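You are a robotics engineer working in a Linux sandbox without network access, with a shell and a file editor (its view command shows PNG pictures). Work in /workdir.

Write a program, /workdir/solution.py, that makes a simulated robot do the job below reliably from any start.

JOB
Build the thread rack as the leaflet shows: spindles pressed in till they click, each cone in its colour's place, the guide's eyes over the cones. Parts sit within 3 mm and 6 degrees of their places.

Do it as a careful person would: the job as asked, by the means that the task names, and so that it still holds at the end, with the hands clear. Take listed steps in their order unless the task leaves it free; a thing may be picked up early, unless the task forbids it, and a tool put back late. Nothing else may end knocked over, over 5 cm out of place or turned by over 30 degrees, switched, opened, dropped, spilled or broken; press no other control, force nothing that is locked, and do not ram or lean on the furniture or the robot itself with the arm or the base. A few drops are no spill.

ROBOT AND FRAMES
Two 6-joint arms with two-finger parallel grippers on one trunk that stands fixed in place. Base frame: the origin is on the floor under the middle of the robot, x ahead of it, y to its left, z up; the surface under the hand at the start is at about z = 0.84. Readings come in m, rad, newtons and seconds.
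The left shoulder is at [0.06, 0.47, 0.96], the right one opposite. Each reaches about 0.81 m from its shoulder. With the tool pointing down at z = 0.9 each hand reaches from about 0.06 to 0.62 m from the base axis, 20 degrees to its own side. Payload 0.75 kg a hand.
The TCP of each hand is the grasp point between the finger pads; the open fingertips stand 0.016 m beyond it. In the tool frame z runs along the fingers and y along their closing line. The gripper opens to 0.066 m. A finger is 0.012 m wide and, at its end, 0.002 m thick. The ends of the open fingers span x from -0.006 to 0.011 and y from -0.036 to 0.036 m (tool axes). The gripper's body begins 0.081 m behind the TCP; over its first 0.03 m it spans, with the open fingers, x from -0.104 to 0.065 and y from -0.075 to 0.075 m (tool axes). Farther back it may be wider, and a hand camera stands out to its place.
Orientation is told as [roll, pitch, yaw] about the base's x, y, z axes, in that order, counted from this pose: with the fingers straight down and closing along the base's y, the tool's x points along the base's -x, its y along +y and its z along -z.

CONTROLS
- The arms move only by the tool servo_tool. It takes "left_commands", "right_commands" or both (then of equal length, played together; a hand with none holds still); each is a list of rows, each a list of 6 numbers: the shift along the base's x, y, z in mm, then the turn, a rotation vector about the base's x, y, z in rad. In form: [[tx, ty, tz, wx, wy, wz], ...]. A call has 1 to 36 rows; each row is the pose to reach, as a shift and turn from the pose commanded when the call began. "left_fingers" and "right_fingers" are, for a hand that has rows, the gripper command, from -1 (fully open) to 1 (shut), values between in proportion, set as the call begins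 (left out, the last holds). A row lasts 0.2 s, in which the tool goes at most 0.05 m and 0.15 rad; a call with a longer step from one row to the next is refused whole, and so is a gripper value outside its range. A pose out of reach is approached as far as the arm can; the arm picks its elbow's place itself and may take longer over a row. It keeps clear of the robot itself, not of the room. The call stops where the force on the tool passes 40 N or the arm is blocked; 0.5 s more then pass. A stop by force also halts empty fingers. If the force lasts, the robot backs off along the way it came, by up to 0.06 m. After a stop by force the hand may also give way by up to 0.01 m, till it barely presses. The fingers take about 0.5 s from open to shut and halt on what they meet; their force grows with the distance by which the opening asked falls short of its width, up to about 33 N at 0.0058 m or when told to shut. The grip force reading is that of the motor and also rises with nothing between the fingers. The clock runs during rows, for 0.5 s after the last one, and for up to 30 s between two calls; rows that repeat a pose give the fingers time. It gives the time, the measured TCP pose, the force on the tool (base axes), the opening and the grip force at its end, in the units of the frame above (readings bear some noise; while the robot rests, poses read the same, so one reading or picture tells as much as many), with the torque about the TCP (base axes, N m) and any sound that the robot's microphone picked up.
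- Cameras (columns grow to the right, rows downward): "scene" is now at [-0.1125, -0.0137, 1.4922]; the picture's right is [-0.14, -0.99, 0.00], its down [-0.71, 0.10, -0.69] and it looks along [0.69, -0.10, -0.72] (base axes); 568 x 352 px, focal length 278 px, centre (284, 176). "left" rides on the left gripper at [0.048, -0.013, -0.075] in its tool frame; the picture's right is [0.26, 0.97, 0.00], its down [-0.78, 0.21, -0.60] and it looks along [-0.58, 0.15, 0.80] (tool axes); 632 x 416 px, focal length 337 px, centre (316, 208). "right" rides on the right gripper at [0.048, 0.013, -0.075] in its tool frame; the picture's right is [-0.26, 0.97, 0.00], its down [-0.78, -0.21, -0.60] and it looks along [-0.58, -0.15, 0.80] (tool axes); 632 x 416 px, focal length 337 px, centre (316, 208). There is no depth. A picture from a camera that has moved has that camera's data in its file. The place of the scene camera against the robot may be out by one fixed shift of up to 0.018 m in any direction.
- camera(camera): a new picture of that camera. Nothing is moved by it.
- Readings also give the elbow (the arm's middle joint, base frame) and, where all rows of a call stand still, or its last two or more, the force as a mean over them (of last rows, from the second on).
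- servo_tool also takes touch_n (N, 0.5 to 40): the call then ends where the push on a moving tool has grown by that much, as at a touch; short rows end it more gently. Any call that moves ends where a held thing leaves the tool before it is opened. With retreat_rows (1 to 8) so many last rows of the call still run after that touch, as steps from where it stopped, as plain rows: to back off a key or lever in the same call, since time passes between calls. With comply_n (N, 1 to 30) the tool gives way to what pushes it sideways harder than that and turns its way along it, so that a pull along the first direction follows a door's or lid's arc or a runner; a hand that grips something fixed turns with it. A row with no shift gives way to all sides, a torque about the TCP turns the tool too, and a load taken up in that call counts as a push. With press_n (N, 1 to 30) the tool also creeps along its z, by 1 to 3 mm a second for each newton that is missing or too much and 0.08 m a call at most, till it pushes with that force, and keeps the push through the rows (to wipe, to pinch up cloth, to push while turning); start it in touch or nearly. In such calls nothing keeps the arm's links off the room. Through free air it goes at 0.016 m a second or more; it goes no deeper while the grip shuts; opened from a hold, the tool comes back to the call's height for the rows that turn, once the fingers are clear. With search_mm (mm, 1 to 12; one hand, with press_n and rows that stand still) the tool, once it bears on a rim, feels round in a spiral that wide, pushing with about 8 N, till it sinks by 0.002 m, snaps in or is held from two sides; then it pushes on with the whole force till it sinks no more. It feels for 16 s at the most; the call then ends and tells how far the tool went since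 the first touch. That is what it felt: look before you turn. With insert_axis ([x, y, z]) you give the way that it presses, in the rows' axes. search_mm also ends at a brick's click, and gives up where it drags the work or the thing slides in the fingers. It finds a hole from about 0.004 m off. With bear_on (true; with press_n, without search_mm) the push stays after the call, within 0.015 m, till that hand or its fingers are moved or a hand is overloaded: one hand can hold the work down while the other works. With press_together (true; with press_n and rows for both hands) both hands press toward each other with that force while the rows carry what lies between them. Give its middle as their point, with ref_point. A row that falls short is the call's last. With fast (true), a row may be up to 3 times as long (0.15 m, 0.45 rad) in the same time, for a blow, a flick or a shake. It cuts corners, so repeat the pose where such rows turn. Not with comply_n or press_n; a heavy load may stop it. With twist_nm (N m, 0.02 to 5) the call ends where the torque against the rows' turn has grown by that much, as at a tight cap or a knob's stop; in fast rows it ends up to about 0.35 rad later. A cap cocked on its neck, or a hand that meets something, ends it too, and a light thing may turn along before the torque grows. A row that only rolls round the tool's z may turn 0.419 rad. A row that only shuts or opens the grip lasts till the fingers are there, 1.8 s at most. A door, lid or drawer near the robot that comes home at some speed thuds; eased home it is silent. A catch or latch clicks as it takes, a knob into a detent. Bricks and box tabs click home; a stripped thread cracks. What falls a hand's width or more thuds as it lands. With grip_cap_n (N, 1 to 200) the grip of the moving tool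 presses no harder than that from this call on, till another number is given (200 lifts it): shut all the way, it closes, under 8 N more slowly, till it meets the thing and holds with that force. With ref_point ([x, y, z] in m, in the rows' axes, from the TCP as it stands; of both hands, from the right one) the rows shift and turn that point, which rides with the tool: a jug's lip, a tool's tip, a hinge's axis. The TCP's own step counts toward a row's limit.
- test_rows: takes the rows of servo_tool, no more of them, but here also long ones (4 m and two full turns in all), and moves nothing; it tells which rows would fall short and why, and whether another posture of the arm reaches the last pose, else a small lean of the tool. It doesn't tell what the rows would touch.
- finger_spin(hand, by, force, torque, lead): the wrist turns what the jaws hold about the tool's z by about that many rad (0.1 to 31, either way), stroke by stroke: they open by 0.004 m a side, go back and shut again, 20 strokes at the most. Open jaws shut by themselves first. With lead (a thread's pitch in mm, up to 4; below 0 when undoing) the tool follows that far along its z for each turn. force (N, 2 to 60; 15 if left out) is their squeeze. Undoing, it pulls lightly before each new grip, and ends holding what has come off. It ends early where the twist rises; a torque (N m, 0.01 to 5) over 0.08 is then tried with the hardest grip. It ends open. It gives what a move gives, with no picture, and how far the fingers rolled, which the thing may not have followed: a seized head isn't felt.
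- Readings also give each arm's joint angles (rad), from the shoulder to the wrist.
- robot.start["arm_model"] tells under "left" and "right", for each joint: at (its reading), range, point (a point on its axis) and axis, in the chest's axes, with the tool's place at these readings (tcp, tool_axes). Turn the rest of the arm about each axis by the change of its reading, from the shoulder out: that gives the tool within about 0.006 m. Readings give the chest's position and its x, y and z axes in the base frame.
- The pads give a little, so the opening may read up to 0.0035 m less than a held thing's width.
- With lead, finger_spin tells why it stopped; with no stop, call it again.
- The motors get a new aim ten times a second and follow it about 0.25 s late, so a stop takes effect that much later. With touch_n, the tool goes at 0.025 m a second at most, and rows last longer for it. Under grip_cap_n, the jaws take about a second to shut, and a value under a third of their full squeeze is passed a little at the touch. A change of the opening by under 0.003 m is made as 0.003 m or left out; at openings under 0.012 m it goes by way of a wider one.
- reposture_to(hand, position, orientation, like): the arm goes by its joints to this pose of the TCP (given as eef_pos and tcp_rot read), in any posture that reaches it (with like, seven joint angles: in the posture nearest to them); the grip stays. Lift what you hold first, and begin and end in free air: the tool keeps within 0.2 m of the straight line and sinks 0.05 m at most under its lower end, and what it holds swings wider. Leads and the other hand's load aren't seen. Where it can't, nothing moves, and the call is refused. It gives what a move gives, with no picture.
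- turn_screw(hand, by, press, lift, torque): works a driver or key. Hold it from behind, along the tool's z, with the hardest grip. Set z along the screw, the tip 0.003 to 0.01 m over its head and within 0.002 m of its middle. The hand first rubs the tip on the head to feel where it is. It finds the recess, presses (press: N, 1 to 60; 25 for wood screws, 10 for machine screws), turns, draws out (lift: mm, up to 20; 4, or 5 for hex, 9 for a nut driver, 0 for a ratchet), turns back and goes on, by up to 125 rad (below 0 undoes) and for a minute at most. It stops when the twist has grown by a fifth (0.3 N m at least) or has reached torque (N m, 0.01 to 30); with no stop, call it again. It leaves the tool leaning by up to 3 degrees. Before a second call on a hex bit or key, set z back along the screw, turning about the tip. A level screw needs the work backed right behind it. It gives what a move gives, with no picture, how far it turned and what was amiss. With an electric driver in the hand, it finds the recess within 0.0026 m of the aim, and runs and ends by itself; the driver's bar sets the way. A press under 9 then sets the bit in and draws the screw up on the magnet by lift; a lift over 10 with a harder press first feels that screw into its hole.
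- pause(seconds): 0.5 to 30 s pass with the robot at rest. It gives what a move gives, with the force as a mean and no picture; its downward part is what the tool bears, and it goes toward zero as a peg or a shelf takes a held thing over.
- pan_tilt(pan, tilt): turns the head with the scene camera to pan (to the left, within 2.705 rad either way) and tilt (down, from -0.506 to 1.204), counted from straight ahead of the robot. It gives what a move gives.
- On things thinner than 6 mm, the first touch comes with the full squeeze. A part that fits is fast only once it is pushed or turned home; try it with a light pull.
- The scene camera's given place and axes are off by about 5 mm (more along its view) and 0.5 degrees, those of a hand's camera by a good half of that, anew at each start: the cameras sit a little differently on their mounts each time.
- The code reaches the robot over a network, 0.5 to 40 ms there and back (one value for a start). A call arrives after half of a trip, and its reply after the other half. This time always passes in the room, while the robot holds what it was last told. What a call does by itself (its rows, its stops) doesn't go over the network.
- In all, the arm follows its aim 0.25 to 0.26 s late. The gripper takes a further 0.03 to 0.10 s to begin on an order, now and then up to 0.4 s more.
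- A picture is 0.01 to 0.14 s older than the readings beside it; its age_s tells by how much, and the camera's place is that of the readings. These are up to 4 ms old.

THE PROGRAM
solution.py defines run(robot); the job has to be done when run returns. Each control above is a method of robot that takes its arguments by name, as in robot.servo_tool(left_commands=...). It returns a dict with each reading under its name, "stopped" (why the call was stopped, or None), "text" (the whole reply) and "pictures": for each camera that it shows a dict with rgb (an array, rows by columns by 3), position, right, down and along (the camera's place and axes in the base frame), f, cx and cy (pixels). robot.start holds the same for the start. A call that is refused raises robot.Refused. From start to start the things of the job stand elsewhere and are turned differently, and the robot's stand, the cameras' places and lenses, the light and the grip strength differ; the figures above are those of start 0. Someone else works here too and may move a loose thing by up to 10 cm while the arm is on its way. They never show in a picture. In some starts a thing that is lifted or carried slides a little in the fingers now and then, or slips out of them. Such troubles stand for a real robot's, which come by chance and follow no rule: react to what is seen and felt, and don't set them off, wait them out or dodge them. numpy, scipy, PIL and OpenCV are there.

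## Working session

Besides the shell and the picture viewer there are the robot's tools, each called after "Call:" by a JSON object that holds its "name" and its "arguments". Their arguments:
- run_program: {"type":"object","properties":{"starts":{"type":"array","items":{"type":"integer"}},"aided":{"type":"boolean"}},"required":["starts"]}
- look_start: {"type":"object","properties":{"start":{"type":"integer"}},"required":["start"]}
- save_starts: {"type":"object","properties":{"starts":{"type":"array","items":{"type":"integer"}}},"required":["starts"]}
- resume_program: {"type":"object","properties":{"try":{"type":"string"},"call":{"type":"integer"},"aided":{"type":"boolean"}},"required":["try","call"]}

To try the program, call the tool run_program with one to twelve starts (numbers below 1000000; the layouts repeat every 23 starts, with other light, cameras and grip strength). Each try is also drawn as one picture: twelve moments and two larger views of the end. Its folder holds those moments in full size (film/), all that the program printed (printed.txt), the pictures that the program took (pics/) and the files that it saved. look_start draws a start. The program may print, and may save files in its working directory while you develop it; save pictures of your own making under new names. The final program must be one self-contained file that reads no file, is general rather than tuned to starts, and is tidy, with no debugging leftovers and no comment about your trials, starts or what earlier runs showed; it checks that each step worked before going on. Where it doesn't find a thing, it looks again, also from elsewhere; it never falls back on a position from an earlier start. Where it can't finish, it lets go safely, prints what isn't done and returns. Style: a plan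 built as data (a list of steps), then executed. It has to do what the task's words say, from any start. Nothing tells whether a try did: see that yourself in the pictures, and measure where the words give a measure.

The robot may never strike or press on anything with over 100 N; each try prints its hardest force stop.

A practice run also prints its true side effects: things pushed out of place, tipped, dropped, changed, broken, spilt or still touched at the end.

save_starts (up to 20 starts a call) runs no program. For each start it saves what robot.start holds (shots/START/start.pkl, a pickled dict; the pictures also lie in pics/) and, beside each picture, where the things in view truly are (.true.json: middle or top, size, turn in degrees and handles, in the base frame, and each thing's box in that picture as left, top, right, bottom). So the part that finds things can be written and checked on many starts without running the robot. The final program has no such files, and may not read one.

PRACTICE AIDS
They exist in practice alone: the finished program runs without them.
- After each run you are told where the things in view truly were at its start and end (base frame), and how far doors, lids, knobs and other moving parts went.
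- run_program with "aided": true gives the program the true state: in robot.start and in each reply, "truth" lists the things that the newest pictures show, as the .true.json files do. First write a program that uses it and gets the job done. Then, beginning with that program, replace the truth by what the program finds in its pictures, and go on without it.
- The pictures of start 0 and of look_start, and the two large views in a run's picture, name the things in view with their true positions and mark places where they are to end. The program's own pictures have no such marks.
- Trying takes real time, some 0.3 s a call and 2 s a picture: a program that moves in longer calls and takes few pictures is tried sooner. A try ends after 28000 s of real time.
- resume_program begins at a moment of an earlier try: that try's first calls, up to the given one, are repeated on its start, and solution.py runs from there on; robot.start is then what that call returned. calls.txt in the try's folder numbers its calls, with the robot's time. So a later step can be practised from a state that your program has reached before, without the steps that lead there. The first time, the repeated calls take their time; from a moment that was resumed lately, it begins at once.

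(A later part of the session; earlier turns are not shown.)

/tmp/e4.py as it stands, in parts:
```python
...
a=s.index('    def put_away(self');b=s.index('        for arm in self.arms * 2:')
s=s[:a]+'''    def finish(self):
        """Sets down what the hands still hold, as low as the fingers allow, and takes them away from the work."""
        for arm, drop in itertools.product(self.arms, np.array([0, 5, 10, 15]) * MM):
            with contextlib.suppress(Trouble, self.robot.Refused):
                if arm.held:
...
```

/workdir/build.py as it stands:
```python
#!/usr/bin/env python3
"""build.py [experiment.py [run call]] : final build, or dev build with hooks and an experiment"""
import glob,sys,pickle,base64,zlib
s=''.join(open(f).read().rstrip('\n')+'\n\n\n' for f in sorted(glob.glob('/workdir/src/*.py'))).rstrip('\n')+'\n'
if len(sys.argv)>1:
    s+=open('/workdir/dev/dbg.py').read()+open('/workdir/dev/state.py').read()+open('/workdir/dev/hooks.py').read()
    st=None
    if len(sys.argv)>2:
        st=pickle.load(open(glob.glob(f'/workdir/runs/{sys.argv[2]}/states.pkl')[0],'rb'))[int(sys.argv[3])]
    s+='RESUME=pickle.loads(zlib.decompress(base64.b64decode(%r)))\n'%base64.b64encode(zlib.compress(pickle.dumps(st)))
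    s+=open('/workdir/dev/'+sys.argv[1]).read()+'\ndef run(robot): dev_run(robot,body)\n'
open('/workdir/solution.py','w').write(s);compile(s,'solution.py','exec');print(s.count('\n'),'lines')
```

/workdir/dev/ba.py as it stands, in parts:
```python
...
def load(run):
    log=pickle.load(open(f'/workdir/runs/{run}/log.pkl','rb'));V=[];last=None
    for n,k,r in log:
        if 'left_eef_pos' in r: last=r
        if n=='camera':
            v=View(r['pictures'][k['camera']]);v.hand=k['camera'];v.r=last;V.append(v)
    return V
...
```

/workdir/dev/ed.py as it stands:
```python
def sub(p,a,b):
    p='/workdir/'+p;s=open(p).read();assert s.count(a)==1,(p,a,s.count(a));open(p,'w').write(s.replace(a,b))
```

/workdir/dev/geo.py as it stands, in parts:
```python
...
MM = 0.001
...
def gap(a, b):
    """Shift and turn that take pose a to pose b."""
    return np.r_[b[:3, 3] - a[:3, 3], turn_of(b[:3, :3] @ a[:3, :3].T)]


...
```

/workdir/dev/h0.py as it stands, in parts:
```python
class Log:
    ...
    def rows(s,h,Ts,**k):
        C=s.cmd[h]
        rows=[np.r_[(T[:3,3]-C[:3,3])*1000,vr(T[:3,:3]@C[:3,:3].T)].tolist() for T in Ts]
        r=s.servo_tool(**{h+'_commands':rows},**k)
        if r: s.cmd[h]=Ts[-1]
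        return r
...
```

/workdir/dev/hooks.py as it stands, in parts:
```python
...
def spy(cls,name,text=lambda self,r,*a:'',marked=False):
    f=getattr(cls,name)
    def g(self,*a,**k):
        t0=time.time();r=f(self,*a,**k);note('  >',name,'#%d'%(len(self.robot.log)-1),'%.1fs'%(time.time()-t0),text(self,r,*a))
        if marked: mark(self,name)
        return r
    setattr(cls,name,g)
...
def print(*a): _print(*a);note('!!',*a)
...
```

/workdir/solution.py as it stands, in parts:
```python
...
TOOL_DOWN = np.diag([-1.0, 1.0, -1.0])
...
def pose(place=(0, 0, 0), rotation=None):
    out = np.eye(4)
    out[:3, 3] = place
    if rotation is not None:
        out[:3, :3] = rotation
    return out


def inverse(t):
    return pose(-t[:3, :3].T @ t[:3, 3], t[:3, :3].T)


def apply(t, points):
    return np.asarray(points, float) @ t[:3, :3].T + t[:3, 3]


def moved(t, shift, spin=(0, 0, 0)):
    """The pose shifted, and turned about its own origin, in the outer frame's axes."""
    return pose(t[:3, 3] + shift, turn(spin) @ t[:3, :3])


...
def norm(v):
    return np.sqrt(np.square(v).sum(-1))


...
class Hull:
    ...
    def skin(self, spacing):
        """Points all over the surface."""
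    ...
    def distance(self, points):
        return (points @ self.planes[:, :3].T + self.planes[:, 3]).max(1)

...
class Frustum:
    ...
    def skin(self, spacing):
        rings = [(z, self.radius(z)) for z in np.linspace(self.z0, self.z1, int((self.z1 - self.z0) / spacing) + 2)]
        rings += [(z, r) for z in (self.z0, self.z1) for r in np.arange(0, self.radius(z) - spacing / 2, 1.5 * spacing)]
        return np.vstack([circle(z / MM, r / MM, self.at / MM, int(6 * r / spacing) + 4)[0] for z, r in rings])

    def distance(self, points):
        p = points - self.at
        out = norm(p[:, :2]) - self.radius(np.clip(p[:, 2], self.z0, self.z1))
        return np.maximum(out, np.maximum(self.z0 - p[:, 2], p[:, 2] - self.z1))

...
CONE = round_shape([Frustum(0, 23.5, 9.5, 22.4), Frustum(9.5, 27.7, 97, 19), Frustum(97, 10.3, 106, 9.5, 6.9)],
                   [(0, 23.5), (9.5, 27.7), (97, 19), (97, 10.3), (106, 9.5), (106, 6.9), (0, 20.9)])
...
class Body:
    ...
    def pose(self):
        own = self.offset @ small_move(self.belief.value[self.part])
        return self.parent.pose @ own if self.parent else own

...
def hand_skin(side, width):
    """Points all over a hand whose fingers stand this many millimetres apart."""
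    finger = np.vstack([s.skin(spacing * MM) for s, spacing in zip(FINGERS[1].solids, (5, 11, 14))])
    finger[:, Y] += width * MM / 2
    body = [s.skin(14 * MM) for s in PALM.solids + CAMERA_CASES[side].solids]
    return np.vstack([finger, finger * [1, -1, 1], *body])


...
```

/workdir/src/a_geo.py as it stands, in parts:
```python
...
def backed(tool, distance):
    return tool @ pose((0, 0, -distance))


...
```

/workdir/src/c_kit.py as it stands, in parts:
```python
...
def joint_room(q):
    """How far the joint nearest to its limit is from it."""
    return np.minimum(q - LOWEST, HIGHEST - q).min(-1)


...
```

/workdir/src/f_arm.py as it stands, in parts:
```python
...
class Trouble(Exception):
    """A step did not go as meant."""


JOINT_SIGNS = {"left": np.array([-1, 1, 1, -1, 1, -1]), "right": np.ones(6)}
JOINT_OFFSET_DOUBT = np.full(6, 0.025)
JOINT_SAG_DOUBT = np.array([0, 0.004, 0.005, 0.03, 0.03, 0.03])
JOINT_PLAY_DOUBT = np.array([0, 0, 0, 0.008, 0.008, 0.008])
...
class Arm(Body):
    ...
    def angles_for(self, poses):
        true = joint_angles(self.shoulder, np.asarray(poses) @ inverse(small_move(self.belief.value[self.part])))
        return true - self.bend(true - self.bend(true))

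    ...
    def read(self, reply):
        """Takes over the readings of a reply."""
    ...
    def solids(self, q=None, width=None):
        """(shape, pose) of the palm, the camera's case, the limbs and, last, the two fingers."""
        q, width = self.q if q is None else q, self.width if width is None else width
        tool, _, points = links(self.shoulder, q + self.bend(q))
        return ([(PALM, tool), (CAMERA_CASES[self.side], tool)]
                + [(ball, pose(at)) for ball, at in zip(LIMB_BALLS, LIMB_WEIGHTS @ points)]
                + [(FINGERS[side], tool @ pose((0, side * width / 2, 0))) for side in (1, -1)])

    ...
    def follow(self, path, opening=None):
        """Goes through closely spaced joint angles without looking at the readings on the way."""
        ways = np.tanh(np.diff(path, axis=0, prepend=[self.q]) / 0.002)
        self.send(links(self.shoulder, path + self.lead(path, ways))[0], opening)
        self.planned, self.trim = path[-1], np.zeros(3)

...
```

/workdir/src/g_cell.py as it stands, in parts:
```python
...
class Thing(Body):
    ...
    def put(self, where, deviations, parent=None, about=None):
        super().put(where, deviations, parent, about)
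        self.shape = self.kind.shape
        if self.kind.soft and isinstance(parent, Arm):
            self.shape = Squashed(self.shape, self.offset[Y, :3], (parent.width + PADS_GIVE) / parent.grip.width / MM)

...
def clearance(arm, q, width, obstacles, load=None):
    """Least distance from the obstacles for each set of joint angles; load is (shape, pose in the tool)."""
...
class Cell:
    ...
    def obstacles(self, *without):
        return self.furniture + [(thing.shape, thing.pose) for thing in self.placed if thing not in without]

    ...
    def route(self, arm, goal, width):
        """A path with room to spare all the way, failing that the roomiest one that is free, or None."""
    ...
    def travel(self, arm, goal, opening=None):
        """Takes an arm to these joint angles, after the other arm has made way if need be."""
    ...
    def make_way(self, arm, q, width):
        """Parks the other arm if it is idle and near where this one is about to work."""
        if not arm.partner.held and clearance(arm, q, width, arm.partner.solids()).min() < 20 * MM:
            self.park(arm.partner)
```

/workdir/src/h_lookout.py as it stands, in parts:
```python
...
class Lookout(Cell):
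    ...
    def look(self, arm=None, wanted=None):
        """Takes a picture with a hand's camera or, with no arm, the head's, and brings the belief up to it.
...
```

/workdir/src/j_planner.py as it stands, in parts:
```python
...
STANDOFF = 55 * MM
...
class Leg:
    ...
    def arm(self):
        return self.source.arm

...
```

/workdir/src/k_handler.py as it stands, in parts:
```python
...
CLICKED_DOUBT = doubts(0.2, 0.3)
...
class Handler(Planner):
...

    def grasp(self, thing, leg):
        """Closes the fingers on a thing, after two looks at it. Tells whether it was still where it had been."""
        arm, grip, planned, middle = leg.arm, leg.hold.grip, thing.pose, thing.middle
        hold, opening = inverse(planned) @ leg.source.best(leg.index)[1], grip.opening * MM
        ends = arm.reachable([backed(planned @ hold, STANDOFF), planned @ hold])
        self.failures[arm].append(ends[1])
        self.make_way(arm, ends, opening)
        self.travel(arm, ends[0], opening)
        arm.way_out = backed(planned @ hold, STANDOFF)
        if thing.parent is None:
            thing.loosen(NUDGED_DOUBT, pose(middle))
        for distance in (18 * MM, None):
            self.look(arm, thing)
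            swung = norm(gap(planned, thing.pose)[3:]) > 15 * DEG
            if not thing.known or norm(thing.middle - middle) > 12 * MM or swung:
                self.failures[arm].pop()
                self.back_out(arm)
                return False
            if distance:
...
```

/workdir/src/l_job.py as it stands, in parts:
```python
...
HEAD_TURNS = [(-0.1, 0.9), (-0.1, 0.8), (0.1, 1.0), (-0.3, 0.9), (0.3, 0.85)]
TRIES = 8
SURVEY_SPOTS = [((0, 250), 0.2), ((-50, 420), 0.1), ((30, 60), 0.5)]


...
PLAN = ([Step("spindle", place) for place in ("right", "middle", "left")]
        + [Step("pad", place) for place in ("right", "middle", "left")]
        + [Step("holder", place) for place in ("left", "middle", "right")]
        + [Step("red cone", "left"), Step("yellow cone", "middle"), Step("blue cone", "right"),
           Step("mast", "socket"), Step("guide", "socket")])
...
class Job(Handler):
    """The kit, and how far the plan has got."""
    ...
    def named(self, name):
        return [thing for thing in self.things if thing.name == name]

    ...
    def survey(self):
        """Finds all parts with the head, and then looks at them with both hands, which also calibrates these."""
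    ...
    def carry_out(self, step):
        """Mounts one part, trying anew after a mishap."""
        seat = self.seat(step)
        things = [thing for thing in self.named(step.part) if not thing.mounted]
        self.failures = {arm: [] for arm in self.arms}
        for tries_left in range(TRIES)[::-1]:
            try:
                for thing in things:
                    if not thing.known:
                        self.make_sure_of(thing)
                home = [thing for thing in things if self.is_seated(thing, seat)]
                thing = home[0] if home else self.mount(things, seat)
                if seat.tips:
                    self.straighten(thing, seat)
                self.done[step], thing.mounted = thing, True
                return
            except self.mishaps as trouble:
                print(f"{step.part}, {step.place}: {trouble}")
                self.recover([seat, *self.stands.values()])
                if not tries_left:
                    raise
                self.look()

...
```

```bash
cd /workdir; cat dev/ed.py; cat dev/x12.py; python3 - <<'E'
exec(open('/workdir/dev/ed.py').read())
sub('src/k_handler.py','''    def grasp(self, thing, leg):
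''','''    def line_up(self, arm, tool, opening):
        """Takes a hand well behind a grip, if there is room, so that it comes in along its fingers."""
        q, width = arm.angles_for([backed(tool, 2 * STANDOFF), backed(tool, STANDOFF)]), max(arm.width, opening)
        room = clearance(arm, q[0], width, self.obstacles() + arm.partner.solids())[0]
        if room > 15 * MM and joint_room(q[0]) > 0.05 and np.abs(q[0] - q[1]).max() < 0.5:
            path = self.route(arm, q[0], width)
            if path is not None:
                arm.follow(path, opening)

    def grasp(self, thing, leg):
''')
sub('src/k_handler.py','''        self.make_way(arm, ends, opening)
        self.travel(arm, ends[0], opening)
''','''        self.make_way(arm, ends, opening)
        if thing.parent is None and thing.shape.height > STANDOFF:
            self.line_up(arm, planned @ hold, opening)
        self.travel(arm, ends[0], opening)
''')
E
cat > dev/x14.py <<'E'
def body(robot):
    job=Job(robot)
    for t in job.named('pad')+job.named('holder'): t.mounted=True
    _map=job.map_table
    def map_table(view):
        _map(view)
        print('base',job.base.known)
        pools={n:job.named(n) for n in('spindle','pad','holder')}
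        for step in PLAN[:9]:
            seat=job.seat(step);t=pools[step.part].pop()
            t.put(seat.pose,CLICKED_DOUBT,seat.host);t.mounted=True;t.may_move=False;t.depth=seat.depth;job.done[step]=t
    job.map_table=map_table
    job.make_sure_of_=job.make_sure_of
    job.survey()
    job.look()
    job.carry_out(PLAN[9])
    job.look()
spy(Handler,'line_up',lambda s,r,a,t,o:str(gap(a.pose,t)[:3]*1000))
E
./build.py x14.py
```

```text
def sub(p,a,b):
    p='/workdir/'+p;s=open(p).read();assert s.count(a)==1,(p,a,s.count(a));open(p,'w').write(s.replace(a,b))
def body(robot):
    job=Job(robot);job.survey()
    for step in (PLAN[0],PLAN[-2]):
        job.fetch(job.named(step.part),job.seat(step))
        note('fetched',step)
        job.finish()
        print(step.part,'held after finish:',[a.held and a.held.name for a in job.arms])
        job.look()
2618 lines
```

Call:
{"name": "resume_program", "arguments": {"try": "046_start150", "call": 488, "aided": true}}

```text
start 150: the program ran to its end; ended at 3678 s after 666 calls; force stops 0; side effects: ts red on the floor; picture: runs/052_start150/film.png
truly, at the start (base frame, m): cone pad middle [0.4, 0.166, 0.855], turned -51.0 degrees; cone holder middle [0.369, -0.353, 0.869], turned -5.0 degrees; cone pad middle [0.307, 0.094, 0.855], turned -26.0 degrees; cone holder middle [0.432, -0.358, 0.869], turned -71.0 degrees; cone pad middle [0.614, 0.147, 0.854], turned -141.0 degrees; cone holder middle [0.552, -0.359, 0.869], turned -168.0 degrees; cone of thread middle [0.555, -0.47, 0.904], turned -90.0 degrees; cone of thread middle [0.316, -0.46, 0.904], turned -76.0 degrees; cone of thread middle [0.345, -0.643, 0.862], turned -159.0 degrees; square mast middle [0.51, 0.135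, 0.951], turned -90.0 degrees; thread guide middle [0.374, -0.19, 0.862], turned -90.0 degrees; spindle middle [0.365, -0.01, 0.896], turned -90.0 degrees; spindle middle [0.46, -0.01, 0.896], turned -90.0 degrees; spindle middle [0.555, -0.01, 0.896], turned -90.0 degrees; thread kit board middle [0.46, -0.19, 0.86], turned -90.0 degrees; thread rack base middle [0.525, -0.19, 0.873], turned -90.0 degrees
truly, at the end (base frame, m): cone pad middle [0.503, -0.191, 0.873], turned -112.0 degrees; cone holder middle [0.503, -0.106, 0.896], turned 154.0 degrees; cone pad middle [0.504, -0.275, 0.873], turned 94.0 degrees; cone holder middle [0.504, -0.191, 0.896], turned -82.0 degrees; cone pad middle [0.504, -0.105, 0.873], turned -151.0 degrees; cone holder middle [0.504, -0.276, 0.896], turned -98.0 degrees; cone of thread middle [0.316, -0.46, 0.904], turned -76.0 degrees; cone of thread middle [0.345, -0.643, 0.862], turned -159.0 degrees; square mast middle [0.51, 0.135, 0.951], turned -90.0 degrees; thread guide middle [0.374, -0.19, 0.862], turned -90.0 degrees
base True
red cone, left: the red cone is nowhere to be seen
red cone, left: the red cone is nowhere to be seen
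red cone, left: the red cone is nowhere to be seen
red cone, left: the red cone is nowhere to be seen
red cone, left: the red cone is nowhere to be seen
red cone, left: the red cone is nowhere to be seen
red cone, left: the red cone is nowhere to be seen
red cone, left: the red cone is nowhere to be seen
Traceback (most recent call last):
  File "solution.py", line 2548, in dev_run
    try: body(L)
         ~~~~^^^
  File "solution.py", line 2614, in body
    job.carry_out(PLAN[9])
    ~~~~~~~~~~~~~^^^^^^^^^
  File "solution.py", line 2590, in carry_out
    _carry_out(self,step);mark(self,'%s %s %s'%(step.part,step.place,gap(self.seat(step).pose,self.done[step].pose)[:3]*1000))
    ~~~~~~~~~~^^^^^^^^^^^
  File "solution.py", line 2429, in carry_out
    thing = home[0] if home else self.mount(things, seat)
                                 ~~~~~~~~~~^^^^^^^^^^^^^^
  File "solution.py", line 2251, in mount
    arm, turned_seat = self.fetch(things, seat)
                       ~~~~~~~~~~^^^^^^^^^^^^^^
  File "solution.py", line 2158, in fetch
    raise Trouble(f"the {needed[0].name} is nowhere to be seen")
<run_path>.Trouble: the red cone is nowhere to be seen

calls 667 pics 302 t 3678.4 real 5115
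```

```bash
cd /workdir; grep -v "step " runs/052_start150/detail.txt | cut -c1-220 | tail -40
```

```text
#634 look right 7.9s boa98/41 yel90/292[1 -1 1] blu83/259[-1 -1 1] fin93/73 fin93/76 LOST: red cone
#636 look right 3.0s boa90/84 bas94/112 red7/215 yel58/20[1 -1 1] blu92/98[-1 -1 1] pad90/30[2 -3 0] fin90/73 fin98/76 LOST: red cone
  > search #636 218.3s 
#639 look head 7.1s boa93/170 bas89/162 red14/88 yel83/107[1 -1 1] blu83/107[-1 -1 1] pad92/37[3 -3 1] pad89/33[3 -2 0] pad93/36[2 -3 0] hol85/35[2 -2 0] hol79/38[3 -2 0] hol89/36[3 -3 0] spi67/13 spi87/14 spi83/20 gui87
#641 look right 5.2s boa75/111 bas87/254[3 -2 0] red6/233 yel97/101[1 -1 1] blu81/275[-1 -1 1] pad87/30[3 -3 1] pad89/81[3 -2 0] pad85/29[2 -3 0] hol89/71[2 -2 0] hol89/112[3 -2 0] spi84/19[3 -3 0] spi73/54[2 -3 0] fin98
#643 look right 7.9s boa88/102 bas92/233[3 -2 0] red11/254 yel95/33[1 -1 1] blu79/97[-1 -1 1] pad90/43[3 -3 1] pad88/50[3 -2 0] pad93/16[2 -3 0] hol88/71[2 -2 0] hol89/104[3 -2 0] hol96/19[3 -3 0] spi68/45[3 -3 0] spi71/
#645 look right 11.1s boa85/47 bas83/140[3 -2 0] pad91/21[3 -3 1] pad90/97[3 -2 0] hol86/126[3 -2 0] spi83/18[3 -3 0] gui69/361[3 -2 0] fin95/73 fin73/76 LOST: red cone
#647 look right 5.9s boa76/56 bas93/321[3 -2 0] red7/38 pad90/63[3 -3 1] pad91/88[3 -2 0] pad79/91[2 -3 0] hol83/125[2 -2 0] hol95/102[3 -2 0] hol92/112[3 -3 0] spi77/59[4 -3 0] spi75/57[2 -3 0] gui63/96[3 -2 0] fin92/73
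#650 look left 12.9s boa76/67 gui90/271[3 -2 0] mas96/54[5 -2 0] fin98/75 fin97/71 LOST: red cone
#652 look left 5.5s boa87/54 bas95/310[3 -2 0] pad97/22[3 -3 1] pad91/39[2 -3 0] hol93/26[2 -2 0] hol88/27[3 -2 0] spi75/47[3 -3 0] gui84/27[3 -2 0] fin95/75 fin97/71 LOST: red cone
#654 look right 7.6s boa99/58 red9/52 yel90/250[1 -1 1] blu79/234[-1 -1 1] gui64/53[3 -2 0] fin98/73 fin95/76 LOST: red cone
#656 look right 2.4s boa69/80 bas92/304[3 -2 0] red7/224 yel60/37[1 -1 1] pad86/70[3 -3 1] pad90/93[3 -2 0] pad67/30[2 -3 0] hol93/70[2 -2 0] hol92/128[3 -2 0] hol95/36[3 -3 0] spi64/59[3 -3 0] spi74/57[2 -3 0] gui65/100
#658 look left 8.1s boa97/48 gui84/60[3 -2 0] mas98/107[5 -2 0] fin96/75 fin96/71 LOST: red cone
#660 look left 5.0s boa93/74 mas94/61[5 -2 0] fin97/75 fin98/71 LOST: red cone
#662 look right 7.9s boa99/41 yel89/285[1 -1 1] blu83/263[-1 -1 1] fin93/73 fin95/76 LOST: red cone
#664 look right 3.5s boa92/83 bas92/112 red7/215 yel59/18[1 -1 1] blu90/101[-1 -1 1] pad89/24[2 -3 0] fin89/73 fin98/76 LOST: red cone
  > search #664 218.8s 
!! red cone, left: the red cone is nowhere to be seen
  > recover #666 5.3s 
!! Traceback (most recent call last):
  File "solution.py", line 2548, in dev_run
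    try: body(L)
         ~~~~^^^
  File "solution.py", line 2614, in body
    job.carry_out(PLAN[9])
    ~~~~~~~~~~~~~^^^^^^^^^
  File "solution.py", line 2590, in carry_out
    _carry_out(self,step);mark(self,'%s %s %s'%(step.part,step.place,gap(self.seat(step).pose,self.done[step].pose)[:3]*1000))
    ~~~~~~~~~~^^^^^^^^^^^
  File "solution.py", line 2429, in carry_out
    thing = home[0] if home else self.mount(things, seat)
                                 ~~~~~~~~~~^^^^^^^^^^^^^^
  File "solution.py", line 2251, in mount
    arm, turned_seat = self.fetch(things, seat)
                       ~~~~~~~~~~^^^^^^^^^^^^^^
  File "solution.py", line 2158, in fetch
    raise Trouble(f"the {needed[0].name} is nowhere to be seen")
<run_path>.Trouble: the red cone is nowhere to be seen

!! calls 667 pics 302 t 3678.4 real 5115
```

```bash
cd /workdir; grep -v "step " runs/052_start150/detail.txt | cut -c1-200 | sed -n 1,32p; export OMP_NUM_THREADS=1; python3 - <<'E'
import pickle,numpy as np
L=pickle.load(open('runs/052_start150/log.pkl','rb'))
for i,(n,k,r) in enumerate(L[:60]):
    c=[(x['centre'],x['tilt']) for x in r.get('truth') or [] if x['name']=='cone of thread' and abs(x['centre'][0]-.316)+abs(x['centre'][1]+.46)>.01 and x['centre'][1]>-.6]
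    if i>18: print(i,n,r.get('t'),r.get('right_eef_pos'),r.get('right_tcp_rot'),r.get('right_force'),len(k.get('right_commands',[])),r.get('heard'),c)
E
```

```text
!! base True
#12 look left 1.9s boa78/64 bas94/319[5 -4 0] pad88/96[4 -5 0] pad85/97[5 -4 0] pad88/52[3 -5 1] hol99/23[3 -4 0] hol90/124[4 -4 0] hol88/122[5 -4 0] spi74/58[5 -5 0] spi73/34[5 -5 0] mas89/59[6 -4 0]
#14 look left 1.3s boa90/91 bas99/23 pad86/22[5 -4 0] mas96/127[7 -3 0] fin97/76 fin96/72 
#16 look left 1.4s boa96/85 bas93/357[5 -3 0] red94/105[3 -5 0] pad88/94[5 -4 0] pad88/95[5 -3 0] pad88/97[4 -4 1] hol96/113[4 -3 0] hol94/119[5 -3 0] hol94/112[6 -3 0] spi72/59[6 -4 0] spi79/55[5 -4 
#18 look right 4.0s boa76/74 bas96/38[7 -2 0] red90/238[5 -3 0] yel98/28[4 -1 0] blu78/217[4 0 1] gui77/108[6 -1 0] fin85/73 fin90/76 
#20 look right 0.9s boa99/48 yel89/293[3 -2 0] blu84/173[2 -1 1] fin81/73 fin91/76 
#22 look right 16.4s boa98/47 bas92/308[4 -2 0] pad89/100[4 -3 0] pad91/95[4 -2 0] pad91/94[3 -3 0] hol88/120[3 -3 0] hol90/120[4 -2 0] hol94/108[5 -3 0] spi79/30[5 -3 0] spi66/57[4 -3 0] spi68/56[4 -
== call 22 t=1057 surveyed
#23 look head 20.4s boa92/112 bas95/71[4 -3 0] red89/35[2 -4 0] yel84/110[2 -1 0] blu81/105[0 -1 1] pad91/29[4 -3 0] pad93/35[3 -4 0] hol83/35[3 -3 0] hol80/38[4 -3 0] spi83/15[4 -4 0] spi84/19[4 -4 0
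  > plan_legs #23 0.2s red cone R50/62(1.1)
  > line_up #24 21.0s [ 14.8  83.6 -72.1]
   #25 servo_tool {'right_fingers': -1.0} heard: thud, thud
#26 look right 1.9s boa93/42 red6/235 gui63/31[4 -1 0] fin93/73 fin97/76 LOST: red cone
   #27 servo_tool {} heard: thud
  > grasp #27 33.2s False red cone w 65.9 F 0
#30 look head 6.1s boa94/170 bas93/137 red15/89 yel83/109[2 -1 0] blu82/102[1 0 1] pad92/37[5 -3 0] pad93/35[5 -2 0] pad93/35[3 -3 0] hol84/35[3 -2 0] hol76/38[4 -2 0] hol90/36[5 -2 0] spi70/13[5 -3 0
#32 look right 7.7s boa78/94 bas96/186[4 -2 0] red7/232 yel83/61[2 -1 0] blu74/185[1 0 1] pad88/23[5 -3 0] pad86/86[4 -2 1] pad87/95[3 -3 1] hol94/115[3 -2 0] hol91/115[4 -2 0] spi72/37[5 -3 0] spi66/
#34 look right 7.2s boa97/117 bas94/224[4 -2 0] red6/248 blu79/36[0 0 1] pad94/22[4 -3 0] pad86/59[4 -2 1] pad87/86[3 -3 1] hol91/97[3 -2 0] hol95/70[4 -2 0] spi79/49[3 -3 0] gui86/260[4 -1 0] fin96/7
#36 look right 22.4s boa97/33 bas97/202[4 -3 0] yel76/28[1 -1 0] pad87/85[4 -3 0] pad90/44[4 -3 1] pad94/98[2 -3 1] hol93/130[2 -3 0] hol86/114[4 -3 0] spi71/40[5 -3 0] spi57/59[3 -4 0] gui56/334[4 -1
#38 look right 6.3s boa67/53 bas90/355[4 -3 0] pad81/97[4 -3 0] pad89/81[4 -3 0] pad87/96[2 -3 1] hol92/119[2 -3 0] hol90/66[3 -3 0] hol91/107[4 -3 0] spi74/57[5 -3 0] spi68/61[3 -4 0] gui86/66[3 -1 0
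#41 look left 11.1s boa78/54 bas93/50[4 -3 0] gui90/318[3 -2 0] fin97/76 fin96/72 LOST: red cone
#43 look left 5.4s boa91/54 bas93/298[4 -3 0] pad97/36[4 -3 0] pad90/35[2 -3 1] hol91/34[2 -2 0] hol90/16[3 -2 0] spi80/30[4 -3 0] gui87/29[3 -1 0] fin92/75 fin96/71 LOST: red cone
#45 look right 5.9s boa98/63 yel88/256[1 -1 0] blu81/226[-1 -1 1] fin93/73 fin85/76 LOST: red cone
#47 look right 2.4s boa70/79 bas90/317[4 -3 0] red6/221 yel67/36[1 -1 0] pad85/70[4 -3 0] pad85/98[3 -2 0] pad73/34[2 -3 1] hol94/76[2 -2 0] hol93/127[3 -2 0] hol96/22[4 -3 0] spi62/60[4 -3 0] spi73/5
#49 look left 6.3s boa91/49 gui82/66[3 -2 0] mas98/107[6 -3 0] fin96/76 fin96/72 LOST: red cone
#51 look left 3.7s boa92/72 mas95/61[6 -3 0] fin95/76 fin97/71 LOST: red cone
#53 look right 8.0s boa99/40 yel89/289[1 -1 0] blu80/256[-1 -1 1] fin90/73 fin95/76 LOST: red cone
#55 look right 4.2s boa90/82 bas80/109 red8/212 yel50/17[1 -1 0] blu91/97[-1 -1 1] pad86/36[2 -3 1] fin90/73 fin97/76 LOST: red cone
  > search #55 268.0s 
!! red cone, left: the red cone is nowhere to be seen
  > recover #57 7.6s 
#58 look head 6.9s boa93/170 bas90/149 red15/88 yel83/107[1 -1 0] blu84/102[-1 -1 1] pad92/36[3 -3 0] pad93/35[3 -3 0] pad92/36[2 -3 1] hol86/34[2 -3 0] hol76/38[3 -3 0] hol90/32[4 -3 0] spi70/13 spi8
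19 servo_tool 1052.0 [0.4128, -0.6321, 1.0836] [-0.035, 0.422, -2.253] [-5.0, 4.8, -3.8] 8 None [([0.555, -0.47, 0.904], 0)]
20 camera None None None None 0 None [([0.555, -0.47, 0.904], 0)]
21 servo_tool 1056.6 [0.4362, -0.3232, 1.0602] [-0.045, 0.773, -2.466] [5.1, 0.5, 1.1] 17 None [([0.555, -0.47, 0.904], 0)]
22 camera None None None None 0 None [([0.555, -0.47, 0.904], 0)]
23 camera None None None None 0 None [([0.555, -0.47, 0.904], 0)]
24 servo_tool 1079.2 [0.5389, -0.558, 0.9876] [-0.071, 0.864, -1.807] [-6.4, 4.5, -0.1] 21 None [([0.357, -0.377, 0.874], 96)]
25 servo_tool 1080.8 [0.5453, -0.5164, 0.9513] [-0.065, 0.864, -1.805] [6.6, -3.4, -1.0] 5 thud, thud [([-0.325, -0.115, 0.063], 128)]
26 camera None None None None 0 None [([-0.334, -0.108, 0.06], 150)]
27 servo_tool 1083.1 [0.5454, -0.5167, 0.9508] [-0.08, 0.866, -1.805] [-7.6, 2.8, -0.1] 1 thud [([-0.504, -0.033, 0.023], 96)]
28 servo_tool 1089.5 [0.546, -0.517, 0.9508] [-0.08, 0.866, -1.805] [-4.5, 2.1, 0.0] 0 None [([-0.523, -0.036, 0.023], 96)]
29 servo_tool 1093.0 [0.4119, -0.4816, 1.2898] [1.133, 0.239, -1.437] [2.6, -3.4, 4.1] 15 None [([-0.523, -0.036, 0.023], 96)]
30 camera None None None None 0 None [([-0.523, -0.036, 0.023], 96)]
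31 servo_tool 1101.9 [0.5311, -0.5209, 1.1074] [-0.04, 0.59, -2.407] [-6.4, 2.9, -3.5] 14 None [([-0.523, -0.036, 0.023], 96)]
32 camera None None None None 0 None [([-0.523, -0.036, 0.023], 96)]
33 servo_tool 1112.0 [0.5121, -0.5805, 1.0773] [-0.087, 0.946, -2.177] [1.3, 0.5, 2.7] 10 None [([-0.523, -0.036, 0.023], 96)]
34 camera None None None None 0 None [([-0.523, -0.036, 0.023], 96)]
35 servo_tool 1121.8 [0.4368, -0.2613, 1.0622] [-0.073, 0.773, -1.185] [-0.5, 0.1, -1.8] 13 None [([-0.523, -0.036, 0.023], 96)]
36 camera None None None None 0 None [([-0.523, -0.036, 0.023], 96)]
37 servo_tool 1146.5 [0.5829, -0.2778, 1.0629] [-0.051, 0.771, -1.929] [-10.2, 0.1, -2.1] 10 None [([-0.523, -0.036, 0.023], 96)]
38 camera None None None None 0 None [([-0.523, -0.036, 0.023], 96)]
39 servo_tool 1157.3 [0.5841, -0.2785, 1.0634] [-0.049, 0.772, -1.93] [-4.6, 0.2, 0.0] 0 None [([-0.523, -0.036, 0.023], 96)]
40 servo_tool 1158.7 [0.5842, -0.2786, 1.0633] [-0.047, 0.772, -1.93] [-5.6, -0.1, -0.7] 0 None [([-0.523, -0.036, 0.023], 96)]
41 camera None None None None 0 None []
42 servo_tool 1171.8 [0.5853, -0.2791, 1.0631] [-0.049, 0.773, -1.932] [-2.7, -0.2, -0.3] 0 None []
43 camera None None None None 0 None []
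44 servo_tool 1179.9 [0.4019, -0.3359, 1.0759] [-0.009, 0.072, -1.637] [7.1, 1.4, 2.1] 12 None []
45 camera None None None None 0 None []
46 servo_tool 1188.8 [0.5625, -0.4366, 1.0741] [-0.031, 0.599, -2.517] [-6.8, 1.4, -1.4] 14 None []
47 camera None None None None 0 None []
48 servo_tool 1194.5 [0.5631, -0.4371, 1.0746] [-0.031, 0.6, -2.518] [-4.1, 1.0, -1.4] 0 None []
49 camera None None None None 0 None []
50 servo_tool 1202.7 [0.5641, -0.4376, 1.075] [-0.032, 0.602, -2.518] [-3.9, -0.3, 0.2] 0 None []
51 camera None None None None 0 None []
52 servo_tool 1208.4 [0.4355, -0.5909, 1.0761] [-0.009, 0.065, -2.55] [0.9, -0.9, -2.2] 9 None []
53 camera None None None None 0 None []
54 servo_tool 1218.3 [0.5463, -0.641, 1.0756] [-0.031, 0.6, -2.929] [-5.2, 3.7, -2.6] 9 None []
55 camera None None None None 0 None []
56 reposture_to 1222.7 [0.5468, -0.6415, 1.0761] [-0.032, 0.602, -2.931] [-4.8, 2.7, -2.5] 0 None []
57 reposture_to 1223.4 [0.5467, -0.6412, 1.0764] [-0.033, 0.604, -2.931] [1.3, -1.2, -0.3] 0 None []
58 camera None None None None 0 None []
59 servo_tool 1234.0 [0.5468, -0.6413, 1.0771] [-0.032, 0.606, -2.93] [2.1, -0.3, 0.4] 0 None []
```

```bash
cd /workdir; export OMP_NUM_THREADS=1; ./build.py; python3 - <<'E'
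import pickle,numpy as np,runpy
S=runpy.run_path('solution.py');globals().update(S)
np.set_printoptions(precision=3,suppress=True,linewidth=200)
L=pickle.load(open('runs/052_start150/log.pkl','rb'))
def P(r): return pose(r['right_eef_pos'],Rotation.from_euler('xyz',r['right_tcp_rot']).as_matrix()@TOOL_DOWN)
a=P(L[21][2]);rows=np.array(L[24][1]['right_commands'])/[1000,1000,1000,1,1,1]
print(gap(moved(a,rows[-1,:3],rows[-1,3:]),P(L[24][2])))
cone=pose([0.555,-0.47,0.851]);skin=hand_skin(-1,66)
for i,w in enumerate(rows):
    t=moved(a,w[:3],w[3:]);pts=apply(t,skin);d=CONE.distance(apply(inverse(cone),pts))
    print(i,t[:3,3],'tcp-mid %.0f'%(1000*norm(t[:3,3]-[.555,-.47,.904])),'clear %.0f'%(d.min()*1000),'at',skin[d.argmin()],'lowest %.3f'%pts[:,2].min())
for i in range(0,24):
    r=L[i][2]
    if 'right_eef_pos' in r: print(i,L[i][0],r['t'],'%.0f'%(1000*norm(np.array(r['right_eef_pos'])-[.555,-.47,.904])))
E
```

```text
2464 lines
[-0.003  0.004  0.001  0.025  0.019 -0.003]
0 [ 0.445 -0.328  1.058] tcp-mid 237 clear 115 at [-0.012  0.046 -0.016] lowest 1.046
1 [ 0.45  -0.332  1.057] tcp-mid 231 clear 111 at [-0.009  0.046 -0.012] lowest 1.045
2 [ 0.458 -0.338  1.055] tcp-mid 223 clear 104 at [-0.007  0.041 -0.003] lowest 1.042
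3 [ 0.468 -0.346  1.052] tcp-mid 211 clear 97 at [-0.009  0.046 -0.012] lowest 1.039
4 [ 0.478 -0.356  1.049] tcp-mid 200 clear 89 at [-0.007  0.041 -0.003] lowest 1.036
5 [ 0.487 -0.366  1.046] tcp-mid 188 clear 82 at [-0.005  0.036  0.003] lowest 1.032
6 [ 0.496 -0.377  1.042] tcp-mid 177 clear 74 at [-0.002  0.033  0.011] lowest 1.029
7 [ 0.504 -0.388  1.039] tcp-mid 165 clear 68 at [-0.001  0.033  0.015] lowest 1.025
8 [ 0.512 -0.4    1.035] tcp-mid 154 clear 64 at [-0.001  0.035  0.015] lowest 1.021
9 [ 0.519 -0.413  1.031] tcp-mid 144 clear 60 at [-0.001  0.035  0.015] lowest 1.017
10 [ 0.526 -0.427  1.027] tcp-mid 134 clear 55 at [-0.001  0.035  0.015] lowest 1.012
11 [ 0.531 -0.441  1.023] tcp-mid 124 clear 51 at [-0.001  0.035  0.015] lowest 1.008
12 [ 0.536 -0.456  1.018] tcp-mid 117 clear 47 at [-0.001  0.035  0.015] lowest 1.004
13 [ 0.54  -0.471  1.014] tcp-mid 111 clear 42 at [-0.001  0.035  0.015] lowest 0.999
14 [ 0.542 -0.487  1.009] tcp-mid 107 clear 38 at [-0.001  0.035  0.015] lowest 0.995
15 [ 0.544 -0.503  1.004] tcp-mid 106 clear 33 at [-0.001  0.035  0.015] lowest 0.990
16 [ 0.545 -0.519  0.999] tcp-mid 108 clear 38 at [ 0.007 -0.033  0.016] lowest 0.986
17 [ 0.545 -0.536  0.994] tcp-mid 112 clear 42 at [ 0.007 -0.033  0.016] lowest 0.982
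18 [ 0.544 -0.549  0.99 ] tcp-mid 118 clear 48 at [ 0.01  -0.033  0.016] lowest 0.978
19 [ 0.543 -0.558  0.988] tcp-mid 122 clear 57 at [ 0.01  -0.033  0.016] lowest 0.975
20 [ 0.542 -0.562  0.986] tcp-mid 124 clear 61 at [ 0.01  -0.033  0.016] lowest 0.973
0 start 997.9 109
1 reposture_to 998.6 109
2 servo_tool 1001.0 109
3 servo_tool 1006.5 108
4 servo_tool 1008.7 108
5 reposture_to 1009.4 108
6 servo_tool 1011.3 229
7 servo_tool 1015.1 413
8 pan_tilt 1016.1 413
10 servo_tool 1031.1 412
11 servo_tool 1033.0 413
13 servo_tool 1037.1 413
15 servo_tool 1041.3 413
17 servo_tool 1046.3 201
19 servo_tool 1052.0 281
21 servo_tool 1056.6 245
```

```bash
cd /workdir; for f in runs/03[3-9]_*/printed.txt runs/04[0-6]_*/printed.txt; do n=$(grep -c "nowhere" $f); [ $n -gt 0 ] && echo "$f $n $(grep -c 'rack is built' $f)"; done; python3 - <<'E'
exec(open('/workdir/dev/ed.py').read())
sub('src/f_arm.py','''    """A step did not go as meant."""
''','''    """A step did not go as meant."""


class Lost(Trouble):
    """A thing was sought all over the table in vain."""
''')
sub('src/k_handler.py','raise Trouble(f"the {needed[0].name} is nowhere to be seen")','raise Lost(f"the {needed[0].name} is nowhere to be seen")')
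sub('src/l_job.py','''TRIES = 8
''','''TRIES = 8
SEARCHES = 3
''')
sub('src/l_job.py','''        self.failures = {arm: [] for arm in self.arms}
        for tries_left in range(TRIES)[::-1]:
''','''        self.failures, searches_left = {arm: [] for arm in self.arms}, SEARCHES
        for tries_left in range(TRIES)[::-1]:
''')
sub('src/l_job.py','''                if not tries_left:
                    raise
''','''                searches_left -= isinstance(trouble, Lost)
                if not tries_left or not searches_left:
                    raise
''')
E
./build.py; awk 'length>120' solution.py | wc -l; diff bak/solution046.py solution.py; cp solution.py bak/solution053.py; cp -r src bak/src053
```

```text
runs/033_start58/printed.txt 6 0
runs/046_start147/printed.txt 1 0
runs/046_start150/printed.txt 9 0
2470 lines
0
883a884,887
> class Lost(Trouble):
>     """A thing was sought all over the table in vain."""
> 
> 
2015a2020,2028
>     def line_up(self, arm, tool, opening):
>         """Takes a hand well behind a grip, if there is room, so that it comes in along its fingers."""
>         q, width = arm.angles_for([backed(tool, 2 * STANDOFF), backed(tool, STANDOFF)]), max(arm.width, opening)
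>         room = clearance(arm, q[0], width, self.obstacles() + arm.partner.solids())[0]
>         if room > 15 * MM and joint_room(q[0]) > 0.05 and np.abs(q[0] - q[1]).max() < 0.5:
>             path = self.route(arm, q[0], width)
>             if path is not None:
>                 arm.follow(path, opening)
> 
2022a2036,2037
>         if thing.parent is None and thing.shape.height > STANDOFF:
>             self.line_up(arm, planned @ hold, opening)
2147c2162
<                     raise Trouble(f"the {needed[0].name} is nowhere to be seen")
---
>                     raise Lost(f"the {needed[0].name} is nowhere to be seen")
2313a2329
> SEARCHES = 3
2411c2427
<         self.failures = {arm: [] for arm in self.arms}
---
>         self.failures, searches_left = {arm: [] for arm in self.arms}, SEARCHES
2426c2442,2443
<                 if not tries_left:
---
>                 searches_left -= isinstance(trouble, Lost)
>                 if not tries_left or not searches_left:
```

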